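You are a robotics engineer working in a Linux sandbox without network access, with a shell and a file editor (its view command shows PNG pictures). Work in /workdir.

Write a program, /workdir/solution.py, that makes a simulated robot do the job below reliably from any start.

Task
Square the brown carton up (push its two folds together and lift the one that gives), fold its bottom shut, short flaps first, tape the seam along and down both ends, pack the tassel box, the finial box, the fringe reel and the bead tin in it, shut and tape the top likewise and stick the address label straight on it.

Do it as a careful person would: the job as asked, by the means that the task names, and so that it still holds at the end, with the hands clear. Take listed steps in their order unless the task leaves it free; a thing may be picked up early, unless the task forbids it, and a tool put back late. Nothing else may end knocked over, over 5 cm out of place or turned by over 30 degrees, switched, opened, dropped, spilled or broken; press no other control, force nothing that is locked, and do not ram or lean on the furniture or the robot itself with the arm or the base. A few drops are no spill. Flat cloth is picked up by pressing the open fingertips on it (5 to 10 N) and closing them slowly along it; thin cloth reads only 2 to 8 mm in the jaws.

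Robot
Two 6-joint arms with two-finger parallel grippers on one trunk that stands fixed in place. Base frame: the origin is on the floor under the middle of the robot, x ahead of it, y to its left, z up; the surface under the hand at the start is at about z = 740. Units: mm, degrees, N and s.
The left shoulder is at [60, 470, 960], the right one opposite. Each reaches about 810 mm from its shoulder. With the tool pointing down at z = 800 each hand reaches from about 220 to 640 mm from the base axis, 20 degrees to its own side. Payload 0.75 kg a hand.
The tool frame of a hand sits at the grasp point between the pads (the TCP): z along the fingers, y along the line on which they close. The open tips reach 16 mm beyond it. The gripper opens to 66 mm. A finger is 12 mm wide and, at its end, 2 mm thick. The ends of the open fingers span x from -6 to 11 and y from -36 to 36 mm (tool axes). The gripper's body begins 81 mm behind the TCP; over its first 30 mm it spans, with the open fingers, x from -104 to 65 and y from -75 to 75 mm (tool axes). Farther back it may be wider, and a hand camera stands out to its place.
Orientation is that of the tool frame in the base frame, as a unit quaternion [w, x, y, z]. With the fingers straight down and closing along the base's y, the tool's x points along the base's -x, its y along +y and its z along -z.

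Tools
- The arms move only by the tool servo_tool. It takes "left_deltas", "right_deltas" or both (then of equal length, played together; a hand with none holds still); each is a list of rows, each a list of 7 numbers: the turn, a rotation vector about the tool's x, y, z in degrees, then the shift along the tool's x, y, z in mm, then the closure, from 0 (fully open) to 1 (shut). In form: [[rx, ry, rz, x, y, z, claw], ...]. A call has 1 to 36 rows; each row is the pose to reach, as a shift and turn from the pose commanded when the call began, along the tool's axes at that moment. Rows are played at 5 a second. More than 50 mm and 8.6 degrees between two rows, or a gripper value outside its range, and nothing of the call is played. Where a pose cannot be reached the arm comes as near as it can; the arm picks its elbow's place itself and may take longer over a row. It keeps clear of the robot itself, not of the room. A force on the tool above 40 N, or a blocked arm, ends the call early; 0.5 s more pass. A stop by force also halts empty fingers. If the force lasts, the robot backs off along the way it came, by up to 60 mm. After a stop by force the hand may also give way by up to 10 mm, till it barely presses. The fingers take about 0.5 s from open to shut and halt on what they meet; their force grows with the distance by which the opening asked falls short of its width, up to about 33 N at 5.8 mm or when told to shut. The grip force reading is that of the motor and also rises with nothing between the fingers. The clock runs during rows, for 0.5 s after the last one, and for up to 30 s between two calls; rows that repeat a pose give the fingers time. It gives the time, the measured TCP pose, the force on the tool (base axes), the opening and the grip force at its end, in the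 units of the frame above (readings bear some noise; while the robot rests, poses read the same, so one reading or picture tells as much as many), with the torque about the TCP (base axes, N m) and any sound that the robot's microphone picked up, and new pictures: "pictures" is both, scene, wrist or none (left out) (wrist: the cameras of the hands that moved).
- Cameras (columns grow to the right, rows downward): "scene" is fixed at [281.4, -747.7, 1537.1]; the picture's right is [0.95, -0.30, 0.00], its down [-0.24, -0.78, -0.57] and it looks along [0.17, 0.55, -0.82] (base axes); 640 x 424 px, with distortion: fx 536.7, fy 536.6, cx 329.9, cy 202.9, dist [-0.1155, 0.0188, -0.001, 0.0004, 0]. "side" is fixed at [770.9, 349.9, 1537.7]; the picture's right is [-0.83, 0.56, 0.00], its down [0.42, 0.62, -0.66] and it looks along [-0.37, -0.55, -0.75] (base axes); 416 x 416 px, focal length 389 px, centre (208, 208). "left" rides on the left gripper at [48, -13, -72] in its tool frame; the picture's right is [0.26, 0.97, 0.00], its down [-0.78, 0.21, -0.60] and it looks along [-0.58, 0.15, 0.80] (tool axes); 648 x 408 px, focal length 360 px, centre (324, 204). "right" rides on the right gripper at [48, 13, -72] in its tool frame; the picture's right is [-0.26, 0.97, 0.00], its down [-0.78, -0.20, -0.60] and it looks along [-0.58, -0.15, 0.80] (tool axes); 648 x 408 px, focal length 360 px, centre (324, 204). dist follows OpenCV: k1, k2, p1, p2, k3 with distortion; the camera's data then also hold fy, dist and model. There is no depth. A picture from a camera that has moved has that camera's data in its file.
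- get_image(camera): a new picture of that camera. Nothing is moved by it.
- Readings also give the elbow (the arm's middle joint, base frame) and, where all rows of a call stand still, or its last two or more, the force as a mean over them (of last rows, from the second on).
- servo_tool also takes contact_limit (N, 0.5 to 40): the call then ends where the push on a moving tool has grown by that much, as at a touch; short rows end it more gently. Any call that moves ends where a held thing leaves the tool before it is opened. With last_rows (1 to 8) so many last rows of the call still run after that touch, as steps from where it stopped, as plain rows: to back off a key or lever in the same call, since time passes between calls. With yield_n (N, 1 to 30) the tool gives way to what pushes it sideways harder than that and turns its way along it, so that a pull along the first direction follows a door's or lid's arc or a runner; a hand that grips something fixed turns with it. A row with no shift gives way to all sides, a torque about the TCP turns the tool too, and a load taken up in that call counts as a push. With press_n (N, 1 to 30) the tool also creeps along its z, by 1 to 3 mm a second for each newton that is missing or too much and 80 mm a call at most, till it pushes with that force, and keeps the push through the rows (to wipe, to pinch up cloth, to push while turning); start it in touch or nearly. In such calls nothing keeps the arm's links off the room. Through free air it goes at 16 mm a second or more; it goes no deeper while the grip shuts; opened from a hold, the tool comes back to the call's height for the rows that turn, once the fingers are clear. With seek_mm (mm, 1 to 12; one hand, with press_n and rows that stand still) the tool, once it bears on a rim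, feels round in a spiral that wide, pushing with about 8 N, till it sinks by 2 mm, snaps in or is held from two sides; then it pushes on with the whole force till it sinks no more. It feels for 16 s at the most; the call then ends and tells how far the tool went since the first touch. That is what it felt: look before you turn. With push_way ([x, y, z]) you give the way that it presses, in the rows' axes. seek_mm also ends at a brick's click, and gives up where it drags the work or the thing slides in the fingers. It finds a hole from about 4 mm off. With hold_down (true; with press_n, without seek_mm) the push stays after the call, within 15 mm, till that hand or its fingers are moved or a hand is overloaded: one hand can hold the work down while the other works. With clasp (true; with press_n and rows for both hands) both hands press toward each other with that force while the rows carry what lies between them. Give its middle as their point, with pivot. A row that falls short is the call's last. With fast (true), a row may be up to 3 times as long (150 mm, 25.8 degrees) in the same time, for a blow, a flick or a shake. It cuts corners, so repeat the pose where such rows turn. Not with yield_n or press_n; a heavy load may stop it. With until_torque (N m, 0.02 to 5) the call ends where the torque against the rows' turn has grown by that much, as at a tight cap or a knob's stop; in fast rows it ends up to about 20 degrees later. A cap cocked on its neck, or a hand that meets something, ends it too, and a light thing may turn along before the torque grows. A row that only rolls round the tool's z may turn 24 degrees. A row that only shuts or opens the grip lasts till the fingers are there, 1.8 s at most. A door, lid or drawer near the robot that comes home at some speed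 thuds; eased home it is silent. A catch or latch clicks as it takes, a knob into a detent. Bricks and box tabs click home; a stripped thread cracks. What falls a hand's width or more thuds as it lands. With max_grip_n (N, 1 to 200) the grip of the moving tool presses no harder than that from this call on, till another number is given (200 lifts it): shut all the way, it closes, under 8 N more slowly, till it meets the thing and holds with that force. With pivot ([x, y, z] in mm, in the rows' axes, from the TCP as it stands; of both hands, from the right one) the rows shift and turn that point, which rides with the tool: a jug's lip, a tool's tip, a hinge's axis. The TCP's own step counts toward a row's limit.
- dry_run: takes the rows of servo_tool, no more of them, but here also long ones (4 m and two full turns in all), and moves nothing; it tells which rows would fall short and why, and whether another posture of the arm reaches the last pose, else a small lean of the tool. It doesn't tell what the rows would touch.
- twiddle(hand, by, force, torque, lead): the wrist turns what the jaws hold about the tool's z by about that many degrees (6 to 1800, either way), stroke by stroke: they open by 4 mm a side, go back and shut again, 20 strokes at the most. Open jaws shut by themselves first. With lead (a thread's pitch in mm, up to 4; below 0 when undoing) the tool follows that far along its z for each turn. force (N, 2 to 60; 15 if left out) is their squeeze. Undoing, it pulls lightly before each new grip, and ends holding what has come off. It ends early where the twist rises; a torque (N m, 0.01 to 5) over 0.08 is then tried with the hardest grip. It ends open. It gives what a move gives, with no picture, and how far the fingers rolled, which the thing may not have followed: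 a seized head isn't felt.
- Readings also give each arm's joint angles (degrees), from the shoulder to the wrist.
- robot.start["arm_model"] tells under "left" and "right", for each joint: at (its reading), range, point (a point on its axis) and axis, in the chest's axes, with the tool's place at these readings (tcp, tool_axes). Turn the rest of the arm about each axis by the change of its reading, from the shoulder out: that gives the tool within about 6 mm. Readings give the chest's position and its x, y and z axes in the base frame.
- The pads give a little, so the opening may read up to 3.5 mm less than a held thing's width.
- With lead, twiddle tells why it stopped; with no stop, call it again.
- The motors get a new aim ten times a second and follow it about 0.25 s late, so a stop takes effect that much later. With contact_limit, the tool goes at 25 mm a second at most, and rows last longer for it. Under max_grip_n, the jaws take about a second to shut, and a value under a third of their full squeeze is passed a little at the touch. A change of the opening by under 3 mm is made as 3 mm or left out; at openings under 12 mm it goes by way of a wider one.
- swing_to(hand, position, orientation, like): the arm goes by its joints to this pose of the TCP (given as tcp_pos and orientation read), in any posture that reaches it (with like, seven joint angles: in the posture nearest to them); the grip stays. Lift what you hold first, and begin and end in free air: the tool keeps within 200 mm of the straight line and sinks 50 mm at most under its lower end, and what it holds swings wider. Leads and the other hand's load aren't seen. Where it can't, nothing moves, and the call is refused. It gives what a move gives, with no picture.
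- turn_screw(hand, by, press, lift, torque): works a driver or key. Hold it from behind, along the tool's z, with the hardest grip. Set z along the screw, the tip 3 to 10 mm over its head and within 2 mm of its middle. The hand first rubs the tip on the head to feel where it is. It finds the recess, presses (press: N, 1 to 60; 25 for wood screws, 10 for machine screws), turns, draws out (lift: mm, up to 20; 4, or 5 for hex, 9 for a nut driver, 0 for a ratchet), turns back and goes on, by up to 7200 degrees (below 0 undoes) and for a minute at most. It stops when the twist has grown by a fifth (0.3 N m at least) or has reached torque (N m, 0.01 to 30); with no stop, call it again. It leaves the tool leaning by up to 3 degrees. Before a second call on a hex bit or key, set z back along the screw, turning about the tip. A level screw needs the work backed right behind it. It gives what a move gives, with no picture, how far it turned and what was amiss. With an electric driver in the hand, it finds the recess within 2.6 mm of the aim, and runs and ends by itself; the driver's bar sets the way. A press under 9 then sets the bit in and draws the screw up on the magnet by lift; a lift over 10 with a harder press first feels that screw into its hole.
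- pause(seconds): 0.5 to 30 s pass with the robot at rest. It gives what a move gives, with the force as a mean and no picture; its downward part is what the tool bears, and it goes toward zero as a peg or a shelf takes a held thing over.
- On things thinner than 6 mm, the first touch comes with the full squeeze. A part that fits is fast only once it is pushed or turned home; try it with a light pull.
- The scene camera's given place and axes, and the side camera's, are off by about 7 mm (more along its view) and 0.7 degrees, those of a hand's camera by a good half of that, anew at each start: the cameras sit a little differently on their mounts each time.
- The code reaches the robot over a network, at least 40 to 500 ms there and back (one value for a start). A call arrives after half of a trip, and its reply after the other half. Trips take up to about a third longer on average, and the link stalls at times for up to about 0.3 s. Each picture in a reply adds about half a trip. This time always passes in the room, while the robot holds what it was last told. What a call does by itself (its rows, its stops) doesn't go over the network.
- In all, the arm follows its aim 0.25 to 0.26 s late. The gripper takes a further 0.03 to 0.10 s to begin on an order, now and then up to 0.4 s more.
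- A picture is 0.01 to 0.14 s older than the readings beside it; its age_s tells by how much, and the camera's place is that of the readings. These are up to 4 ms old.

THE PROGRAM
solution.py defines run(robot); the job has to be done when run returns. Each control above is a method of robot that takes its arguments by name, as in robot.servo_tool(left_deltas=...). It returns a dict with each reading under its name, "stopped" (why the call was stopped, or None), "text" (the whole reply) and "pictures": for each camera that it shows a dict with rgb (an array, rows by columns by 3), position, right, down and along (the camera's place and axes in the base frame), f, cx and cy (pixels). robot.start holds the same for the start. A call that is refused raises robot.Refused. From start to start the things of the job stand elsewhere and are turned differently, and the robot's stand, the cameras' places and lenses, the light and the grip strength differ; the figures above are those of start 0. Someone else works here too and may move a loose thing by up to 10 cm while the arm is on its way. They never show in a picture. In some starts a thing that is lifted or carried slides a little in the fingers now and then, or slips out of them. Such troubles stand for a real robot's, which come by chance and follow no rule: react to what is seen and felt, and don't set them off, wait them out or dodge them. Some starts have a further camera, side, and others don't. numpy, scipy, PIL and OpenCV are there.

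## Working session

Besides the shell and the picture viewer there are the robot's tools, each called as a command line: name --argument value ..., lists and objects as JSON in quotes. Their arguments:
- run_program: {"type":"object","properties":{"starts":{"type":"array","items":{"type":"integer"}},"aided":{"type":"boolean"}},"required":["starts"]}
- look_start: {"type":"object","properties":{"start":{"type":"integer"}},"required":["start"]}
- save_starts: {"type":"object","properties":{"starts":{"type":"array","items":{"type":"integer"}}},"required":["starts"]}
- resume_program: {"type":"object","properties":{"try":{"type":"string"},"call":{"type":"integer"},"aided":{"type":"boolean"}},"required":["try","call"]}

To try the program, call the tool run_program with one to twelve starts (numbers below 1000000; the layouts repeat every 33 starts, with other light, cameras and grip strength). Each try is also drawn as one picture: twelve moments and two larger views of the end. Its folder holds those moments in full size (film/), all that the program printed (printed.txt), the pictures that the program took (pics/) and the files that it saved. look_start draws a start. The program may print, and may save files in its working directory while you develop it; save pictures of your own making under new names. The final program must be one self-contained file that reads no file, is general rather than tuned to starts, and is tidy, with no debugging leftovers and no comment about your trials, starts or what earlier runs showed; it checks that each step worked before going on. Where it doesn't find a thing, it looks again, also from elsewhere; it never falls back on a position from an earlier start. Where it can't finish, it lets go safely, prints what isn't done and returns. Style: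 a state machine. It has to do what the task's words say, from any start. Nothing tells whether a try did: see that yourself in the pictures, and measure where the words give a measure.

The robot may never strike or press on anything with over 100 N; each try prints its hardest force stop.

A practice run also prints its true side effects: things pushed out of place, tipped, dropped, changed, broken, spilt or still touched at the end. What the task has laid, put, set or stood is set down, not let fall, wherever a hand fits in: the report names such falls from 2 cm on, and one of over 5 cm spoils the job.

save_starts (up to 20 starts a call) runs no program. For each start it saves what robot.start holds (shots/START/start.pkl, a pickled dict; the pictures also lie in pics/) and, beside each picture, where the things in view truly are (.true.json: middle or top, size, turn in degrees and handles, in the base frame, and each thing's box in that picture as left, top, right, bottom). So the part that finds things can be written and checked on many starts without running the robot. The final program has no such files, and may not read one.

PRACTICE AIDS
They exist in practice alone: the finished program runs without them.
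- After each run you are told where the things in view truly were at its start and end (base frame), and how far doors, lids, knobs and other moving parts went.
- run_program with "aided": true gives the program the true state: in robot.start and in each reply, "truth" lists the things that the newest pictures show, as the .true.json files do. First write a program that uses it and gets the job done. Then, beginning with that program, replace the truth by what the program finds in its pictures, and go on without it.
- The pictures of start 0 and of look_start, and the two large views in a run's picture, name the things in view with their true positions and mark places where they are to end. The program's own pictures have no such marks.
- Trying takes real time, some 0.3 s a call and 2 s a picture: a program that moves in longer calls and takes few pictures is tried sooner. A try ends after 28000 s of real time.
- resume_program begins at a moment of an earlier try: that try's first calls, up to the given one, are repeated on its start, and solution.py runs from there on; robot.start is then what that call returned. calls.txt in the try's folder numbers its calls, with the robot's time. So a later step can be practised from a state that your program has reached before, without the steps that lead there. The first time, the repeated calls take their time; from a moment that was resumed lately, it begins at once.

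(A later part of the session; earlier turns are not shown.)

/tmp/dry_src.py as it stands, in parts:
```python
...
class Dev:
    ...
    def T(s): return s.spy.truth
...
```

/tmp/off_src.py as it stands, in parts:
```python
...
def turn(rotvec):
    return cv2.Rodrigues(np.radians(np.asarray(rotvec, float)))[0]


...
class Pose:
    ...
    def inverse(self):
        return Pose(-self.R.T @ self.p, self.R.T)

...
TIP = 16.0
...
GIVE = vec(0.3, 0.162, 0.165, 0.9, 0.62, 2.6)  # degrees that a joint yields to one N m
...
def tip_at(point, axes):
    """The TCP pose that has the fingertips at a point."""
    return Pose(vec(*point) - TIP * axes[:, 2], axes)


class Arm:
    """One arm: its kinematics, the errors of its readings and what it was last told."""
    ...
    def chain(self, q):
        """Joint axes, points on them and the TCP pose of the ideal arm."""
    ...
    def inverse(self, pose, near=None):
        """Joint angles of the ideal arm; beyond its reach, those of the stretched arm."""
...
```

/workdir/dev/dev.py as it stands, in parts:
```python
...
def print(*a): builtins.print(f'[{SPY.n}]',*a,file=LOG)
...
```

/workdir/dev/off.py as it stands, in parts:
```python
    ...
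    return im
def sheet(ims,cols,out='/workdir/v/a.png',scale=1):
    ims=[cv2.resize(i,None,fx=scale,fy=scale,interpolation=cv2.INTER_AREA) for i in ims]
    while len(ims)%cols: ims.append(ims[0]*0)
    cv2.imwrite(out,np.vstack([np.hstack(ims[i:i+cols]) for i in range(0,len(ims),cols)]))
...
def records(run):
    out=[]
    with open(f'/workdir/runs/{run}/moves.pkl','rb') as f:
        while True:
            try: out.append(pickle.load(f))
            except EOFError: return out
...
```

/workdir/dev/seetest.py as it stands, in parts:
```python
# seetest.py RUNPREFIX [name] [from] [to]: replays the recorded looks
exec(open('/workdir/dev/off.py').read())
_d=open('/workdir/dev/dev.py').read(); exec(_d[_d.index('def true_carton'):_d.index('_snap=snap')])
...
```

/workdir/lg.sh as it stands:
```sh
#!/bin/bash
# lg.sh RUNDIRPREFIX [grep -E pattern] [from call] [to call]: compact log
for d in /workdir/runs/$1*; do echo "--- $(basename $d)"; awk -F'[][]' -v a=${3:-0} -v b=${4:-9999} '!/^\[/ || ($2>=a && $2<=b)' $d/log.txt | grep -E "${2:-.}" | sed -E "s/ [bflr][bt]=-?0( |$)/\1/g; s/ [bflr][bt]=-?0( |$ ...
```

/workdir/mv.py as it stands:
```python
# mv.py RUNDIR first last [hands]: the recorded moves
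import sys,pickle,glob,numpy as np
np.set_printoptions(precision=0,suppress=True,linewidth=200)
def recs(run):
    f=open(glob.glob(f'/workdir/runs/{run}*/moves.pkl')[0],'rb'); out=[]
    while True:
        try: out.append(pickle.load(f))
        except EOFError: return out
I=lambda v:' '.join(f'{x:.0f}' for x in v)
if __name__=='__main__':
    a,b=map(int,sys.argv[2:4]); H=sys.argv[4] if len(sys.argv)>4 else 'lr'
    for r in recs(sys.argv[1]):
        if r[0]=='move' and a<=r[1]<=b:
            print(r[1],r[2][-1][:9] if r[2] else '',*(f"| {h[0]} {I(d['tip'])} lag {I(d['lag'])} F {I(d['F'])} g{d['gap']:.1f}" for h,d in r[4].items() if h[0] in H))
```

resume_program --try "060_start18" --call 85 --aided true

```text
start 18: the program ran to its end; ended at 352 s after 76 calls; force stops 1, the hardest at 57 N; side effects: none; picture: runs/061_start18/film.png
truly, at the start (base frame, mm): brown carton middle [435.0, -115.0, 742.0], turned -90.0 degrees; tassel box middle [305.0, 103.0, 755.0], turned 164.0 degrees; brown carton inside top [390.0, -115.0, 828.0], turned -90.0 degrees; finial box middle [437.0, 223.0, 757.0], turned -154.0 degrees; fringe reel middle [431.0, 52.0, 759.0], turned 13.0 degrees; bead tin middle [343.0, 252.0, 757.0], turned -142.0 degrees; address label middle [540.0, 130.0, 815.0], turned -90.0 degrees; brown carton front bottom flap middle [341.0, -115.0, 742.0], turned to 0.0 degrees (shut 90.0, open 0.0); brown carton left wall middle [435.0, -80.0, 749.0], turned to 2.0 degrees (shut 90.0, open 0.0); brown carton left bottom flap middle [345.0, -80.0, 749.0], turned to 0.0 degrees (shut 90.0, open 0.0); brown carton back wall middle [435.0, -285.0, 752.0], turned to 178.0 degrees (shut 90.0, open 0.0); brown carton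 back bottom flap middle [341.0, -285.0, 752.0], turned to 0.0 degrees (shut 90.0, open 0.0); brown carton left top flap middle [525.0, -80.0, 749.0], turned to 0.0 degrees (shut 90.0, open 0.0); brown carton front top flap middle [529.0, -115.0, 742.0], turned to 0.0 degrees (shut 90.0, open 0.0); brown carton back top flap middle [529.0, -285.0, 752.0], turned to 0.0 degrees (shut 90.0, open 0.0); label feeder middle [566.0, 130.0, 777.0], turned -90.0 degrees
truly, at the end (base frame, mm): brown carton middle [234.0, -71.0, 876.0], turned -85.0 degrees; tassel box middle [410.0, 315.0, 755.0], turned 151.0 degrees; brown carton inside top [321.0, -63.0, 921.0], turned -85.0 degrees; finial box middle [437.0, 223.0, 757.0], turned -154.0 degrees; fringe reel middle [293.0, 175.0, 759.0], turned -17.0 degrees; bead tin middle [343.0, 252.0, 757.0], turned -142.0 degrees; address label middle [540.0, 130.0, 815.0], turned -90.0 degrees; brown carton left bottom flap middle [313.0, 13.0, 924.0], turned to 89.2 degrees (shut 90.0, open 0.0); brown carton back bottom flap middle [400.0, -61.0, 969.0], turned to 10.8 degrees (shut 90.0, open 0.0); brown carton left wall middle [311.0, 56.0, 876.0], turned to 88.5 degrees (shut 90.0, open 0.0); brown carton front bottom flap middle [261.0, -68.0, 961.0], turned to 37.4 degrees (shut 90.0, open 0.0); brown carton back wall middle [408.0, -60.0, 876.0], turned to 91.5 degrees (shut 90.0, open 0.0); brown carton right bottom flap middle [329.0, -144.0, 927.0], turned to 84.6 degrees (shut 90.0, open 0.0); brown carton left top flap middle [311.0, 56.0, 786.0], turned to -0.2 degrees (shut 90.0, open 0.0); brown carton right wall middle [332.0, -187.0, 876.0], turned to 88.5 degrees (shut 90.0, open 0.0); label feeder middle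 [566.0, 130.0, 777.0], turned -90.0 degrees
truly, parts that move: brown carton front bottom flap turns from 90 (shut) to 0 (open) degrees: 0 at the start, -1.4 to 84.9 on the way, 37.4 at the end; brown carton left wall turns from 90 (shut) to 0 (open) degrees: 2 at the start, 2 to 135 on the way, 88.5 at the end; brown carton left bottom flap turns from 90 (shut) to 0 (open) degrees: 0 at the start, 0 to 168.2 on the way, 89.2 at the end; brown carton back wall turns from 90 (shut) to 0 (open) degrees: 178 at the start, 45 to 178 on the way, 91.5 at the end; brown carton back bottom flap turns from 90 (shut) to 0 (open) degrees: 0 at the start, -1.5 to 33.8 on the way, 10.8 at the end; brown carton left top flap turns from 90 (shut) to 0 (open) degrees: 0 at the start, -0.2 to 0 on the way, -0.2 at the end; brown carton front top flap turns from 90 (shut) to 0 (open) degrees: 0 at the start, -1.1 to 14.2 on the way, 3.4 at the end; brown carton back top flap turns from 90 (shut) to 0 (open) degrees: 0 at the start, -3.7 to 16 on the way, 5.2 at the end
```

```bash
cd /workdir; W=200 ./lg.sh 061
```

```text
--- 061_start18
85 resumed 060_start18 85
85 == fold_short bottom t=180
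88 see carton 369.5 -81.2 106.7 92.6 0.1 0. 1.5 -0.5 off -3.5 -1. -0.3 bottom 373 -80 107 z876 t90 lt=-0 lw=88
94 after fold_short_flaps: bottom 373 -81 109 z876 t90 bb=-2 fb=-1 lb=99 lw=88 rb=100
94 == fold_long bottom t=199
97 see carton 369. -82.1 108.8 91.9 -1.5 86. -0.1 86. off -4.1 -1.1 -0.2 bottom 373 -81 109 z876 t90 bb=-2 fb=-1 lb=99 lw=88 rb=100
103 after slide_carton: bottom 395 -156 133 z876 t90 bb=-1 fb=-1 lb=96 lw=88 rb=96
108 see carton 389.6 -158.9 132.4 92.8 -3. 86. 0.2 86. off -5.1 -2.5 -0.6 bottom 395 -156 133 z876 t90 bb=-1 fb=-1 lb=96 lw=88 rb=96
118 after fold_long_flaps: bottom 376 -196 145 z876 t90 bb=33 bt=-2 fb=48 lb=90 lw=88 rb=88
118 == tape bottom t=254
120 see carton NOT FOUND off None bottom 376 -196 145 z876 t90 bb=33 bt=-2 fb=48 lb=90 lw=88 rb=88
120 VISION FAIL carton 375.5 -196. 145. 90. 40.2 89. 40.2 89. 
122 see carton 372.4 -174.5 136.4 91.4 90. 90. 89.9 90. off -3.5 -2.3 -0.6 bottom 376 -172 137 z876 t90 bb=13 fb=48 lb=89 lw=88 rb=86
126 see tape gun 452.9 -535. 4.3 off -6.1 -2. -0.7 
127 ! take_gun stopped in row 5 right hand: the force on the tool passed its limit at 57 N the readings are from after the stop; 
127 tape: stopped in row 5 right hand: the force on the tool passed its limit at 57 N the readings are from after the stop; 
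129 == tape bottom t=278
132 see tape gun 454.5 -534.8 4.1 off -5.5 -1.8 -0.9 
145 ! tape_seam stopped in row 9 right hand: the arm was blocked; 
147 after tape_seam: bottom 357 -75 100 z876 t91 bb=26 bt=16 fb=27 lb=89 lw=90 rb=85
147 tape: stopped in row 9 right hand: the arm was blocked; 
149 == tape bottom t=326
150 ! look_from heard: thud
151 see carton NOT FOUND off None bottom 331 -69 95 z876 t90 bb=9 bt=5 fb=37 ft=4 lb=89 lw=88 rb=84
151 VISION FAIL carton 330.6 -68.8 95. 90. 23.3 86.8 23.3 86.8
153 see carton NOT FOUND off None cpu1.2 bottom 321 -66 95 z876 t90 bb=11 fb=37 ft=3 lb=89 lw=88 rb=85
153 VISION FAIL carton 320.6 -65.7 95. 90. 24.1 86.9 24.1 86.9
155 see carton NOT FOUND off None cpu1.0 bottom 321 -66 95 z876 t90 bb=11 fb=37 lb=89 lw=88 rb=85
155 VISION FAIL carton 320.6 -65.7 95. 90. 24.1 86.9 24.1 86.9
157 see carton NOT FOUND off None cpu1.0 bottom 321 -66 95 z876 t90 bb=11 fb=37 lb=89 lw=88 rb=85
157 VISION FAIL carton 320.6 -65.7 95. 90. 24.1 86.9 24.1 86.9
159 see carton NOT FOUND off None cpu1.2 bottom 321 -66 95 z876 t90 bb=11 fb=37 ft=3 lb=89 lw=88 rb=85
159 VISION FAIL carton 320.6 -65.7 95. 90. 24.1 86.9 24.1 86.9
161 see carton 319.8 -65.7 94.8 92.3 44.3 90. 45. 90. off -0.8 0. -0.2 cpu1.2 bottom 321 -66 95 z876 t90 bb=11 fb=37 lb=89 lw=88 rb=85
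161 CRASH Traceback most recent call last:
 File "solution.py" line 2005 in run
 job.run
 ~~~~~~~^^
 File "solution.py" line 1638 in run
 state = state
 File "solution.py" line 1985 in g
 return fs
 File "solution.py" line 1799 in tape
 seam gun = seam_ofself.stance scene.approach"tape gun" lambda place: hover_over_gunrobot place
 ~~~~~~~~~~~~~~^^^^^^^^^^^^^^^^^^^^^^^^^^^^^^^^^^^^^^^^^^^^^^^^^^^^^^^^
 File "solution.py" line 1003 in approach
 before = selfname.place
 ~~~~^^^^^^
 File "solution.py" line 967 in __getitem__
 return self.thingsname
 ~~~~~~~~~~~^^^^^^
KeyError: tape gun
```

```bash
cd /workdir
python3 mv.py 061_start18 108 130; cat runs/061_start18/ck.txt; sed -n 105,120p runs/061_start18/calls.txt; ls runs/061_start18/film
```

```text
109 fold_long | l 473 -82 1053 lag -0 0 0 F -12 12 -4 g0.0 | r 307 -236 1051 lag 1 -1 -2 F 1 -0 4 g0.0
110 fold_long | l 464 -91 977 lag -2 -2 14 F 5 -3 11 g0.0 | r 314 -229 994 lag 1 -0 1 F 2 -1 3 g0.0
111 fold_long | l 456 -99 976 lag -0 -1 12 F -4 5 8 g0.0 | r 368 -182 964 lag 2 -1 -3 F -10 -6 5 g0.0
112 fold_long | l 447 -115 979 lag 29 18 4 F 4 8 9 g0.0 | r 349 -198 958 lag 0 -2 -4 F -12 -7 4 g0.0
113 fold_long | l 430 -135 968 lag 26 11 33 F -0 8 24 g0.0 | r 378 -173 940 lag 2 -1 6 F -12 -7 13 g0.0
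114 fold_long | l 352 -126 1007 lag -4 -4 3 F -8 16 -4 g66.0 | r 377 -171 937 lag 2 0 2 F -1 -1 12 g0.0
115 fold_long | l 362 -121 958 lag 6 1 24 F 2 1 24 g35.4 | r 379 -173 936 lag 4 -1 2 F -1 -2 11 g0.0
116 fold_long | l 361 -122 958 lag 5 0 24 F 0 0 29 g35.9 | r 401 -243 1032 lag 1 0 -3 F -1 1 -5 g0.0
119 look_from | l 361 -123 958 lag 5 -1 24 F -0 1 30 g35.9 | r 354 -443 1137 lag -2 -1 1 F 6 -1 6 g66.0
121 look_from | l 286 46 1131 lag -2 -0 -1 F 9 -10 5 g66.0 | r 354 -444 1136 lag -3 -1 0 F 5 -1 4 g66.0
124 hover_ove | l 286 47 1132 lag -2 1 -1 F 6 -7 3 g66.0 | r 411 -555 928 lag -1 0 -1 F 2 -0 4 g66.0
125 hover_ove | l 286 47 1132 lag -2 1 -1 F 5 -6 2 g66.0 | r 410 -556 803 lag -1 -0 -1 F -6 3 3 g66.0
127 take_gun | l 286 47 1132 lag 0 0 0 F 2 -2 2 g66.0 | r 413 -554 743 lag 0 0 0 F -5 0 6 g66.0
128  | l 288 59 1156 lag -2 0 9 F -1 -2 -5 g66.0 | r 406 -556 762 lag 5 -1 3 F 6 -0 -8 g66.0
129  | l 288 59 1157 lag -2 -0 9 F 0 -2 -3 g66.0 | r 404 -557 883 lag 2 -2 4 F 5 -3 -5 g66.0
130 hover_ove | l 288 59 1158 lag -2 0 11 F 2 -2 -4 g66.0 | r 414 -558 935 lag 2 -3 6 F 7 -5 -3 g66.0
85 179.9 fold_short
94 198.9 fold_long
118 254.4 tape
129 278.4 tape
149 326.4 tape
105 231.4 s swing_to
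106 234.0 s servo_tool
107 234.1 s get_image
108 234.3 s get_image
109 237.7 s servo_tool
110 238.9 s servo_tool
111 242.0 s servo_tool
112 245.3 s servo_tool
113 247.3 s servo_tool
114 249.9 s servo_tool
115 252.2 s servo_tool
116 254.4 s servo_tool
117 254.5 s get_image
118 254.7 s get_image
119 257.2 s servo_tool
120 257.3 s get_image
00_0s.png
01_23s.png
02_64s.png
03_82s.png
04_103s.png
05_132s.png
06_158s.png
07_199s.png
08_222s.png
09_255s.png
10_321s.png
11_352s.png
```

```bash
cd /workdir; cat src/50_tape.py; for r in 040 051; do grep -n "def fold_long_flaps" -B10 -A30 runs/${r}_*/solution.py | cut -d- -f2- | cut -c1-170 > /tmp/fl_$r.txt; done; diff /tmp/fl_040.txt /tmp/fl_051.txt | head -30; ls -d runs/039* ; cut -c1-170 runs/039*/printed.txt | head -20
```

```text
# ---------------------------------------------------------------- the tape gun
# The gun's frame, as it lies on its side: x to the nose, z up.

ROLLER = vec(141.5, -50.5, 0)
ROLLER_RADIUS = 12.0
GUN_WEIGHT = 4.5
GUN_HEIGHT = 29.0  # of its frame over the table
GUN_BALLS = np.array([(35, 10, 0, 56), (100, -25, 0, 36), (140, -50, 0, 26), (-90, -17, 0, 18), (-138, -17, 0, 18)])
HANDLE_HOLD = (-42, -17, -11)
HANDLE_WIDTH = 22.0


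def gun_grip(arm, gun):
    """The hand's pose in the gun's frame and the joints for it, with the wrist bent the way that taping needs."""
    for lean, twist in product((36, 32, 40, 28), sorted(range(-12, 13, 2), key=abs)):
        tracks = arm.postures([gun @ tip_at(HANDLE_HOLD, aim(twist, lean, 180))])
        q = max((track[0] for track in tracks), key=lambda q: q[4])
        if q[4] > 15 and arm.room(q) > 2:
            return tip_at(HANDLE_HOLD, aim(0, lean, 180)), q
    raise Trouble("the tape gun is out of reach")


def hover_over_gun(robot, gun):
    arm = robot.right
    _, q = gun_grip(arm, gun)
    robot.reach({"right": Way(arm.hover(q, 200), OPENING)})
    robot.go(arm, arm.hover(q, 130), arm.hover(q, 75), speed=120)
    return arm


def take_gun(robot, gun):
    """Takes the gun from under the right hand; gives the grip and the joints at which it lay."""
    arm = robot.right
    grip, q = gun_grip(arm, gun)
    robot.go(arm, *(arm.hover(q, height) for height in (60, 25, 0)), speed=100)
    robot.set_gap(arm, 0, rows=5)
    if abs(arm.gap - HANDLE_WIDTH) > 5:
        let_go(robot, arm, OPENING)
        raise Trouble("the tape gun is not in the fingers")
    in_hand = grip.inverse()
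    arm.load, arm.point = (GUN_WEIGHT, in_hand((10, 0, 0))), in_hand(ROLLER)
    arm.carried = np.column_stack([in_hand(GUN_BALLS[:, :3]), GUN_BALLS[:, 3]])
    robot.go(arm, *(arm.hover(q, height) for height in (25, 60, 120, 250)), speed=120)
    return grip, q


def roller_way(seam, grip, x, z, tilt, normal=0.0, press=0.0, pull=0.0):
    """The roller's axis at x, z from the middle of the shut face, the handle `tilt` over the way it goes."""
    c, s = cos_sin(tilt)
    axes = np.array([[-c, -s, 0], [0, 0, 1], [-s, c, 0]])
    gun = Pose(vec(x, -3, z + CARD / 2) - axes @ ROLLER, axes)
    c, s = cos_sin(normal)
    return Way(seam @ gun @ grip, push=seam.R @ (press * vec(c, 0, -s) + pull * vec(s, 0, c)))


def steady_way(seam, height, push=0.0, brace=0.0):
    """The left fingertips on the far long flap, out of the gun's way."""
    return Way(seam @ tip_at((75, -62, height + 7), aim(125, 48)), gap=20, push=seam.R @ vec(brace, 0, -push))


def tape_seam(robot, seam, grip):
    """One strip: up the right end, along the seam and down the left end, where lifting the gun cuts it.

    The gun twists in the fingers unless it pushes lengthwise, so it is turned in the air at each edge.
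    """
    def roller(*spec):
        return roller_way(seam, grip, *spec)

    left, right = robot.left, robot.right
    wall, leg, top = LENGTH / 2 + CARD + ROLLER_RADIUS, -50, ROLLER_RADIUS
    robot.travel(right=[roller(-175, 90, 110), roller(-wall, leg, 132), roller(0, top, 80), roller(wall, leg, 28)])
    robot.go(right, roller(-165, 0, 125), roller(-150, leg, 132))
    holding = left.pose((0, 0, TIP))
    robot.move({"right": roller(-wall, leg, 132)}, {"right": roller(-wall, leg, 132, 0, 11), "rows": 4},
               {"right": roller(-wall, -34, 136, 0, 11)}, speed=30)
    robot.heard.clear()
    robot.go(right, roller(-wall, 0, 144, 0, 11), speed=30)
    robot.go(right, roller(-126, 14, 144, 0, 5), roller(-116, 26, 138), speed=30)
    along = seam.R[:, 0]
    seam = seam.shifted(along * 0.6 * np.clip((left.pose((0, 0, TIP)) - holding) @ along, -12, 12))
    robot.go(right, roller(-112, 27, 84), roller(-111, 23, 84))
    robot.move({"right": roller(-111, top, 84, 90, 6), "rows": 5}, {"rows": 2},
               {"right": roller(-10, top, 80, 90, 6, 1)}, speed=40)
    longer = (seam.inverse() @ right.pose @ grip.inverse())(ROLLER)[2] - top - CARD / 2
    grip = grip.shifted(vec(-np.clip(longer, -6, 6), 0, 0))
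    robot.go(left, hold_way(seam, 30, 34), steady_way(seam, 30), steady_way(seam, 0), speed=100)
    robot.move({"left": steady_way(seam, 0, 22), "rows": 3}, {"right": roller(110, top, 78, 90, 7, 1)},
               {"right": roller(128, 9, 78, 90, 7, 1)}, {"right": roller(146, 6, 78)}, speed=40)
    robot.go(right, roller(146, -4, 18))
    robot.move({"right": roller(wall, -4, 18), "rows": 2},
               {"right": roller(wall, -4, 18, 180, 11), "left": steady_way(seam, 0, 22, 2), "rows": 5}, {"rows": 2}, speed=30)
    robot.go(right, roller(wall, -34, 24, 180, 11), speed=30)
    unbroken = "rip" in robot.heard and "snap" not in robot.heard
    robot.move({"right": roller(wall, leg, 28, 180, 11)}, {"rows": 2}, speed=30)
    robot.move({"right": roller(148, leg + 5, 32), "left": steady_way(seam, 0, 10), "rows": 3},
               {"right": roller(168, -20, 45)}, {"right": roller(165, 45, 55)}, {"right": roller(90, 110, 70)},
               {"right": roller(-20, 140, 85), "left": steady_way(seam, 80)}, speed=120)
    return unbroken


def return_gun(robot, q):
    arm = robot.right
    robot.reach({"right": Way(arm.hover(q, 250))})
    robot.go(arm, *(arm.hover(q, height) for height in (120, 60, 25)), speed=120)
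    robot.go(arm, arm.hover(q, 0), speed=30)
    let_go(robot, arm, OPENING)
    robot.go(arm, *(arm.hover(q, height) for height in (25, 60, 120, 200)), speed=120)
11c11
< 467:def fold_long_flaps(robot, seam, say=lambda t: None):
---
> 609:def fold_long_flaps(robot, seam, say=lambda t: None):
39a40
> ROLLER_RADIUS = 12.0
41d41
< HANDLE_HOLD = (-42, -17, -11)
runs/039_start18
[170] first F [335.0, -168.0, 876.0] -50.0 90 in [401.0, -112.0, 921.0] -50.0 bb=12 bt=4 bw=90 fb=61 ft=-1 lb=88 lt=-0 lw=90 rb=88 rt=0 rw=90
[170]  l err [ 0.7 -1.7 12.5] felt [  3.3  -8.6 -15.2] r err [ 1.8 -0.3 -2.7] felt [ 0.  -0.8 -4.7]
[172] second F [333.0, -170.0, 876.0] -49.0 90 in [398.0, -113.0, 921.0] -49.0 bb=34 bt=1 bw=92 fb=49 ft=2 lb=89 lw=88 rb=88 rw=88
[172]  l err [24.1 16.5  0.7] felt [  3.  -34.7 -28.2] r err [-0.7 -1.2 -4. ] felt [ 4.5  3.4 -4.8]
[174] flat F [331.0, -171.0, 876.0] -49.0 90 in [397.0, -114.0, 921.0] -49.0 bb=90 bt=0 bw=92 fb=90 ft=3 lb=90 lw=88 rb=90 rw=88
[174]  l err [-0.6 -1.8  3.3] felt [ 1.3 -1.5 -9.4] r err [1.4 0.1 2.5] felt [-1.6 -1.1 -8.5]
[178] held F [334.0, -169.0, 876.0] -49.0 90 in [399.0, -112.0, 921.0] -49.0 bb=90 bw=92 fb=90 ft=1 lb=90 lt=-0 lw=88 rb=90 rw=88
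== checkpoint 178 
[184]  r tip [ 418.2 -554.5 1084.8] err [-0.4 -0.9 -3.2] [ 0.2  0.2 -0.1] F [  1.8   0.3 -10.7] gap 21.8 j [ -23  -22  112 -162  -60  -32]
Traceback (most recent call last):
  File "solution.py", line 285, in swing
    reply = self.link.swing_to(hand=arm.name, position=pose.p.tolist(), orientation=to_quaternion(pose.R),
  File "solution.py", line 530, in f
    s.n+=1; r=getattr(s.r,k)(**kw); s.see(r); s.last=r
              ~~~~~~~~~~~~~~^^^^^^
```

```bash
cd /workdir; cat > /tmp/a.py <<'EOF'
exec(open('/workdir/dev/off.py').read())
import matplotlib; matplotlib.use('Agg'); import matplotlib.pyplot as plt
D=[]
for d in sorted(glob.glob('/workdir/runs/06[01]*')+glob.glob('/workdir/runs/05[6-9]*')):
    for r in records(d.split('/')[-1]):
        if r[0]!='move': continue
        for h,m in r[4].items():
            if np.abs(m['lag']).max()<1e-6: continue
            a=Arm(h); q=m['q']; ax,pts,tool=a.chain(q); tip=tool((0,0,TIP))
            Rg=turn(m['turn']).T@tool.R; g=a.inverse(tip_at(tip-m['lag'],Rg),q)
            tq=lambda F,p:np.sum(np.cross(p-pts,F)*ax,axis=1)/1000
            D.append((h=='left',g-q+GIVE*tq(m['push'],tip),-tq(m['F'],tool.p)))
L=np.array([d[0] for d in D]); E=np.array([d[1] for d in D]); T=np.array([d[2] for d in D])
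f,A=plt.subplots(1,3,figsize=(15,5))
for a,j in zip(A,(0,1,2)): a.scatter(T[:,j],E[:,j],c=L,s=6,cmap='coolwarm'); a.grid(); a.set_title(f'j{j+1} deg vs Nm'); a.set_xlim(-15,15); a.set_ylim(-8,8)
plt.tight_layout(); plt.savefig('/workdir/v/a.png',dpi=70)
EOF
python3 /tmp/a.py 2>&1 | tail -3
```

```text
    import matplotlib; matplotlib.use('Agg'); import matplotlib.pyplot as plt
    ^^^^^^^^^^^^^^^^^
ModuleNotFoundError: No module named 'matplotlib'
```

```bash
cd /workdir; sed -i '/matplotlib/d; /^f,A=/,$d' /tmp/a.py; cat >> /tmp/a.py <<'EOF'
np.set_printoptions(precision=2)
for left in (1,0):
  for j in (0,1,2):
    e,t=E[L==left,j],T[L==left,j]; o=[]
    for lo,hi in zip((-20,-9,-6,-4,-2,0,2,4,6,9),(-9,-6,-4,-2,0,2,4,6,9,20)):
        k=(t>lo)&(t<=hi)
        if k.sum()>1: o.append(f'{np.median(t[k]):.1f}:{np.median(e[k]):.2f}±{np.std(e[k]):.1f}({k.sum()})')
    print('LR'[1-left],j+1,' '.join(o))
k=np.abs(E[:,0])>1.2; print(np.c_[L[k],T[k,0],E[k,0]].T)
EOF
python3 /tmp/a.py
```

```text
L 1 -0.4:-0.05±0.3(224) 0.6:0.06±0.4(382) 2.6:1.67±0.9(46) 4.4:2.89±0.5(12)
L 2 -4.2:-0.87±0.4(2) -2.4:-0.29±0.4(160) -1.2:-0.05±0.4(205) 1.2:0.00±0.4(161) 2.6:0.28±0.3(93) 4.8:0.78±0.2(30) 6.3:0.84±0.1(7) 16.8:3.02±0.7(7)
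L 3 -6.5:-0.40±0.0(2) -4.5:-0.06±0.7(21) -2.6:-0.03±0.4(121) -1.2:0.13±0.4(231) 1.2:0.12±0.4(185) 2.5:0.14±0.5(94) 4.4:0.47±0.3(5) 10.3:2.37±0.5(5)
R 1 -2.1:-0.02±0.4(13) -0.4:0.03±2.0(346) 0.5:0.03±3.9(259) 3.0:2.14±0.6(22) 5.4:3.71±0.5(20) 7.2:5.67±0.4(5)
R 2 -2.3:-0.13±0.5(39) -0.7:0.27±2.6(356) 0.5:0.11±2.8(251) 2.3:0.40±0.3(13) 4.6:1.14±0.3(4)
R 3 -4.2:0.79±0.4(4) -2.5:0.05±2.0(129) -1.3:-0.02±3.6(198) 1.0:-0.07±2.0(248) 2.4:0.13±0.3(85)
[[  1.     0.     1.     0.     1.     0.     1.     0.     0.     1.     0.     1.     0.     1.     0.     1.     0.     1.     0.     0.     0.     1.     0.     1.     0.     1.     0.     1.     0.     1.     0.
    1.     0.     1.     0.     1.     0.     1.     0.     1.     1.     1.     1.     1.     1.     1.     1.     0.     1.     0.     1.     0.     1.     0.     1.     0.     1.     0.     1.     0.     1.     0.
    1.     0.     1.     0.     0.     1.     0.     0.     0.     0.     0.     0.     0.     0.     0.     0.     0.     0.     0.     0.     0.     0.     0.     0.     0.     0.     0.     0.     0.     0.     0.
    0.     0.     0.     0.     0.     0.     0.     0.     0.     0.     0.     0.     0.     0.     0.     1.     0.     1.     0.     1.     0.     1.     0.     0.     0.     0.     0.     0.     0.     0.     0.
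    0.     0.     0.     0.     0.     0.     0.     1.     0.     1.     0.     0.     0.     0.     0.     0.     0.     0.     1.     0.     1.     0.     0.     0.     0.     0.     0.     0.     0.     0.     1.
    0.     1.     0.     1.     0.     1.     0.     0.     0.     0.     0.     0.     0.     0.     0.     0.     0.     0.     0.     0.     0.     0.     0.     1.     0.     1.     0.     0.     0.     0.     0.
    0.     0.     0.     0.     0.     0.     0.     0.     0.     0.     0.     0.     0.     1.     1.     0.     1.     0.  ]
 [  1.94   2.03   1.73   2.78   2.36   2.79   1.37   3.04   3.18   2.83   3.04   3.37   3.51   2.61   3.59   4.04   3.48   1.75   1.87   1.87   1.88   2.48   2.9    2.3    3.06   2.42   2.55   2.92   3.68   3.17   4.61
    2.89   4.01   3.56   5.13   3.49   5.4    3.53   5.65   1.58   2.06   1.23   2.21   2.18   0.88  -1.91   3.98   5.37   4.59   5.63   4.4    5.8    4.16   5.72   4.15   5.9    4.64   5.54   4.77   7.25   4.44   6.87
    3.58   4.48   3.31   5.37   2.92   1.25  -0.46  -0.44   0.21   0.31   0.41  -0.06  -0.21   0.35  -0.1    0.25  -0.47  -1.13   0.28   0.45   0.27  -0.95  -1.38   0.04   0.15   0.2   -0.12  -1.03   0.07   0.79   0.67
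    0.04  -0.87   0.52   0.09   0.24  -1.82  -1.39   0.21   0.36   0.07   0.28   0.12   0.39  -0.03  -0.23   3.81   4.59   4.16   5.21   1.67   3.48   3.13  -0.41  -0.19  -0.66  -0.5   -0.    -0.45  -0.47  -0.27  -0.27
   -0.47  -0.3   -0.25  -0.67  -0.54  -0.53  -0.25   3.9    4.37   3.55   5.63   3.79  -1.73   8.14   8.13   4.13   0.02   0.02  -0.73  -0.8   -0.21  -0.67  -0.5   -0.5   -0.76  -0.66   0.57   0.57  -0.98  -1.16   4.37
    2.77   5.07   3.03   3.57   2.39   2.75   0.49  -0.41   0.14  -0.39  -0.19  -0.4    0.01  -0.27  -0.11  -0.36  -0.27  -0.18  -0.24  -0.27  -0.2   -0.5   -0.37   2.93   4.41   3.23   5.86   3.81  -0.17  -0.33  -0.46
   -0.32  -0.45  -0.08  -0.57  -0.23  -0.83  -0.59  -0.39  -0.28  -0.41  -0.37  -0.69  -0.2    5.55   2.94  -2.02  -1.61   6.87]
 [  1.64   1.49   1.64   1.88   1.62   1.93   1.57   2.03   2.01   2.11   2.11   2.42   2.3    2.29   2.36   2.26   2.55   1.48   1.39   1.21   1.4    1.62   2.17   1.62   2.05   1.72   2.36   2.05   2.91   2.06   2.78
    2.06   2.82   2.6    3.58   2.6    3.74   2.6    3.68   1.51   1.51   1.41   1.85   1.74   1.64  -2.07   2.84   3.76   2.84   4.03   2.84   4.16   2.84   4.12   2.94   4.15   2.84   4.28   3.47   5.13   3.48   5.09
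    2.34   3.28   2.55   3.73   2.02   3.58   1.2    1.2   -4.79 -17.41 -17.51   1.4    1.3   -4.29 -18.51 -18.61   1.5    1.5   -4.39 -17.32 -17.71   1.3    1.2   -4.6  -16.92 -17.02   1.7    1.7   -4.6  -17.51 -17.91
    1.5    1.4   -4.59 -17.51 -17.52   1.4    1.4   -4.49 -17.21 -17.22   1.9    1.9   -4.49 -18.8  -18.8    2.44   3.     2.54   3.72   1.35   2.31   1.35   1.71   1.82   1.7    1.81   1.9    1.91   2.2    2.21   2.1
    2.3    1.71   1.81   2.     2.1    1.89   2.01   2.25   3.05   2.35   3.7    2.47  -1.77   5.74   5.67   3.3    1.45   1.45   1.25   1.65   1.25   1.65   1.57   1.57   1.29   1.29   1.76   1.76   1.32   1.43   3.29
    2.29   3.93   2.36   2.16   1.78   2.16   1.82   3.23   3.34   3.34   3.44   3.24   3.24   3.33   3.44   2.54   2.75   2.93   3.04   3.13   3.23   3.82   3.92   2.26   3.22   2.26   3.99   2.38   1.9    2.01   2.1
    2.11   1.7    1.72   2.54   2.75   2.25   2.36   2.63   2.74   3.34   3.64   2.84   2.95   3.95   2.31  -1.27  -1.21   6.31]]
```

```bash
cd /workdir
cat src/60_goods.py src/70_label.py; grep -n GUN_HEIGHT src/*
```

```text
# ---------------------------------------------------------------- the goods

GENTLE_GRIP, FULL_GRIP = 12, 200
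HOLD_DEPTH = 25.0  # how far the fingertips reach down a good's sides
HOLD_LEAN = 15.0
FLOOR = TABLE + 2 * CARD


def good_way(name, place, above=0.0, gap=None, lean=HOLD_LEAN):
    return Way(place @ tip_at((0, 0, GOODS[name][2] - HOLD_DEPTH + above), aim(0, lean)), gap=gap)


class Hold:
    """A good in one hand's fingers, which lean along it."""

    def __init__(self, robot, name, arm, lean):
        self.robot, self.name, self.arm, self.lean = robot, name, arm, lean

    def way(self, place, above=0.0, gap=None):
        return good_way(self.name, place, above, gap, self.lean)

    def turns(self, place):
        """The good's place, turned in each way in which the hand can take it."""
        length, width, _ = GOODS[self.name]
        return [place @ Pose((0, 0, 0), rot_z(angle)) for angle in range(0, 360, 180 if length > width else 15)]

    def ease(self, place):
        """Over 0 if the joints have room and the hand is clear of the neighbours."""
        arm = self.arm
        track = max(arm.postures([self.way(place, above).pose for above in (0, 65)]), key=lambda track: track[0][4])
        free = self.robot.clearance(arm, track[0], leave_out=(self.name, "table"))
        return min(arm.track_room(track) - 5, np.abs(track[:, 4]).min() - 5, free, 15)

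    def best_turn(self, place):
        outward = azimuth(place.p - self.arm.shoulder)
        return max(self.turns(place), key=lambda turned: self.ease(turned) - abs(wrap(turned.yaw - outward)) / 30)

    def hover(self, place):
        place = self.best_turn(place)
        self.robot.travel(**{self.arm.name: [self.way(place, 65, OPENING), self.way(place)]})

    def pick(self, place):
        """Takes the good from under the hand and lifts it a little."""
        robot, arm = self.robot, self.arm
        length, width, height = GOODS[self.name]
        place = min(self.turns(place), key=lambda turned: self.way(turned).pose.apart(arm.aimed)[1])
        robot.go(arm, self.way(place, 40), self.way(place), speed=70)
        robot.move({arm.name: Way(gap=0)}, {"rows": 5}, max_grip_n=GENTLE_GRIP)
        if not -11 < arm.gap - width < 4:
            let_go(robot, arm, OPENING)
            raise Trouble(f"the {self.name} is not between the fingers")
        arm.carried = np.array([(x, 0, TIP - HOLD_DEPTH + height / 2, width * 0.6) for x in (-length / 4, length / 4)])
        robot.go(arm, self.way(place, 60), speed=100)

    def put(self, place):
        robot, arm, place = self.robot, self.arm, self.best_turn(place)
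        robot.travel(**{arm.name: [self.way(place, 55), self.way(place)]})
        robot.move({arm.name: self.way(place, 10), "speed": 100}, {arm.name: self.way(place, -2), "speed": 30})
        let_go(robot, arm, OPENING)
        robot.go(arm, self.way(place, 65), speed=100)

    @property
    def fit_to_stow(self):
        return self.arm is self.robot.left and self.lean == HOLD_LEAN


def hold_for(robot, name, place):
    """The hold that a good is stowed in, or else one that reaches it."""
    holds = [Hold(robot, name, arm, lean) for arm in (robot.left, robot.right) for lean in (HOLD_LEAN, 25, 35)]
    return max(holds, key=lambda hold: min(hold.ease(hold.best_turn(place)), 0))


def let_go(robot, arm, gap):
    arm.empty()
    arm.gap_goal = arm.gap
    robot.move({arm.name: Way(gap=gap)}, {"rows": 3}, max_grip_n=FULL_GRIP)


def shove(robot, floor, side, width):
    """Pushes a box from the middle to a long wall with the back of an opening finger; the hand keeps to the middle."""
    def way(across, height, gap):
        axes = rot_x(side * np.degrees(np.arctan2(across, 112))) @ aim(0, HOLD_LEAN)
        return Way(floor @ tip_at((0, side * across, height), axes), gap=gap)

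    start, end = -1 - width / 2, WIDTH / 2 - width - 34
    robot.go(robot.left, way(0, 50, None), way(start, 50, 0), way(start, 12, 0), speed=65)
    robot.move({"left": way(end, 12, 52), "rows": 10}, {"rows": 1}, {"left": way(0, 50, 40), "speed": 70})


def stow(robot, name, stance):
    """Sets the good that is held into the carton.

    The boxes go along the long walls and the round goods on one another between them,
    which leaves the short flaps room to be bent down inside.
    """
    arm = robot.left
    floor = Pose((*stance[:2], FLOOR), rot_z(stance[3] + 180))
    side = {"tassel box": 1, "finial box": -1}.get(name, 0)
    level = {"fringe reel": -CARD, "bead tin": GOODS["fringe reel"][2] - CARD}.get(name, 0)
    place = floor @ Pose((0, 5 * side if side else -1.5, level))
    column = [good_way(name, place, above, lean=HOLD_LEAN + above * 0.07) for above in np.linspace(215 - level, 12, 5)]
    robot.travel(left=column)
    robot.go(arm, *column[1:], speed=90)
    robot.go(arm, good_way(name, place, -2), speed=30)
    let_go(robot, arm, arm.gap + 12)
    if side:
        shove(robot, floor, side, GOODS[name][1])
    robot.go(arm, *(Way(way.pose) for way in column[-2::-1]), speed=120)
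# ---------------------------------------------------------------- the label
# The label's frame: origin amid it, x along it from the end that stands out over the feeder, z up.

LABEL_HOLD = 14.0  # how far the fingertips reach onto the free end
LABEL_PITCH = 12.0
LABEL_SPOT = Pose((8, -41, CARD / 2), rot_z(180))  # in the seam's frame: on the far long flap, along the seam


def label_grip(robot, label, spot):
    """The left hand's pose in the label's frame: one finger over its free end and one under it."""
    def worth(grip):
        path = [label, label @ Pose((-55, 0, 8)), label @ Pose((-80, 0, 110)), spot.shifted(90 * UP)]
        track = arm.best_track([place @ grip for place in path])
        free = min(robot.clearance(arm, q, leave_out=("table", "label")) for q in track)
        return min(arm.track_room(track), free, 15) - abs(azimuth(grip.R[:, 2])) / 20

    arm = robot.left
    return max((tip_at((LABEL_HOLD - LABEL[0] / 2, 0, 0), rot_y(LABEL_PITCH) @ aim(skew, 90, roll))
                for skew, roll in product(range(-50, 31, 10), (90, -90))), key=worth)


def hover_over_label(robot, place):
    robot.travel(left=[Way(overview(robot, robot.left, place.p, 300), OPENING)])
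    return robot.left


def label_way(label, grip, back, up, gap=None):
    return Way(label @ Pose((-back, 0, up)) @ grip, gap)


def take_label(robot, label, grip, spot):
    """Peels the label off its feeder and brings it over the spot."""
    arm = robot.left
    robot.travel(left=[label_way(label, grip, *step) for step in ((35, 0, 26), (0, 0), (80, 110))])
    robot.go(arm, label_way(label, grip, 0, 0), speed=40)
    robot.set_gap(arm, 0, rows=4)
    robot.go(arm, label_way(label, grip, 55, 8), label_way(label, grip, 75, 35), speed=40)
    robot.go(arm, label_way(label, grip, 80, 110), label_way(spot, grip, 0, 90), speed=95)


def stick_label(robot, spot, grip):
    """Lays the label down; the right hand pins its far end while the left one slips out, then dabs it on."""
    def dab(along, height, push=0.0):
        return Way(spot @ tip_at((along, 0, height + 3), aim(180, 30)), gap=40, push=-push * UP)

    left, right = robot.left, robot.right
    robot.travel(right=[dab(90, 90), dab(-45, 0)])
    robot.go(left, label_way(spot, grip, -2, 50), label_way(spot, grip, 0, 22), speed=40)
    robot.go(right, dab(44, 25), speed=100)
    robot.move({"right": dab(44, 0)}, {"right": dab(44, 0, 7), "rows": 3},
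               {"left": label_way(spot, grip, 0, 28, 14), "rows": 3},
               {"left": label_way(spot, grip, 30, 28)}, {"left": label_way(spot, grip, 60, 45)}, speed=30)
    robot.go(left, label_way(spot, grip, 110, 110), speed=100)
    legs = []
    for here, there in ((44, 22), (22, 0), (0, -22), (-22, -44)):
        legs += [{"right": dab(here, 10), "rows": 2}, {"right": dab(there, 10)}, {"right": dab(there, 0, 7), "rows": 3}, {"rows": 1}]
    robot.move(*legs, {"right": dab(-44, 10), "rows": 2}, {"right": dab(-30, 70)}, speed=70)
src/50_tape.py:7:GUN_HEIGHT = 29.0  # of its frame over the table
```

```bash
cd /workdir; W=170 ./lg.sh 060 'see (reel|fringe|tassel|finial|bead|tape|label)|FAIL [^c]|calibr' | cut -c1-230
```

```text
--- 060_start0
23 calibrated cpu14 carton: array-0.8 3.6 0.3 label: array-1.9 4.3 0.2 tape gun: array 2.3 3.2 -0.2 tassel box: array-1.8 2.8 0.2 fringe reel: array-1.4 3.1 -0. finial bo
26 see finial box 400.3 50.9 94.1 off -2.7 4.9 1.1 
35 see tassel box 317.6 -7.1 178.3 off -2.4 2.9 0.3 
44 see fringe reel 414.2 -32. 0. off -1.8 4. 0. 
--- 060_start11
23 calibrated cpu14 carton: array-0.7 2.4 0.3 label: array-2.4 2.9 -0.1 tape gun: None tassel box: array-1.2 3.9 -0.1 fringe reel: array-1.2 3.7 -0. finial box: array-0.7
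26 see bead tin 418.3 110.7 -0. off -0.7 2.7 -0. 
35 see tassel box 316.5 37.9 95.1 off -1.5 2.9 0.1 
44 see fringe reel 465.3 -27.3 -0. off -0.7 3.7 -0. 
--- 060_start18
23 calibrated cpu15 carton: array-3.8 -1.7 -0.5 label: array-1.6 -3.1 -0.2 tape gun: array-6.6 -2. -0.5 tassel box: array-1.3 -1.2 -0.2 fringe reel: array-1.9 -2.3 -0. fi
26 see tassel box 303.1 101.8 163.9 off -1.9 -1.2 -0.1 
35 see fringe reel 429.3 49.8 -0. off -1.7 -2.2 -0. 
--- 060_start19
23 calibrated cpu14 carton: array6.4 8.2 0.6 label: array1.4 9.6 0.2 tape gun: array11.1 7.3 0.1 tassel box: array2.5 6.7 1.4 fringe reel: array2.3 7.5 0. finial box: arr
26 see tassel box 310.1 159.4 75. off 2.1 8.4 2. 
35 see fringe reel 407.7 119.7 -0. off 2.7 8.7 -0. 
--- 060_start2
23 calibrated cpu14 carton: array 2.8 -3.1 -0.2 label: array 3.7 -2.8 -0.3 tape gun: array 2. -4. -1.1 tassel box: array 3.7 -1.5 0.1 fringe reel: array 5.1 -1.9 -0. fini
26 see bead tin 345.9 119.8 -0. off 2.9 -2.2 -0. 
35 see finial box 386.5 10.8 50.4 off 3.5 -4.2 0.4 
44 see tassel box 286.9 7.2 96.3 off 2.9 0.2 0.3 
--- 060_start5
23 calibrated cpu14 carton: array 0.6 -1.5 -0.2 label: array 0.7 -1.7 -0. tape gun: array 0.2 -0.8 -0.2 tassel box: array 1.3 -1.5 0.2 fringe reel: array 0.9 -1.7 0. fini
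26 see finial box 376.2 151.5 26. off 0.2 -1.5 -0. 
35 see fringe reel 459.1 57.9 -0. off 1.1 -1.1 -0. 
44 see tassel box 338.8 7.1 41.1 off 1.8 -0.9 0.1 
69 see fringe reel 472.2 132. -15. off 1.2 -1. -15. 
69 VISION FAIL fringe reel 471. 133. 0.
71 see fringe reel 472.2 131.9 0. off 1.2 -1.1 0. 
```

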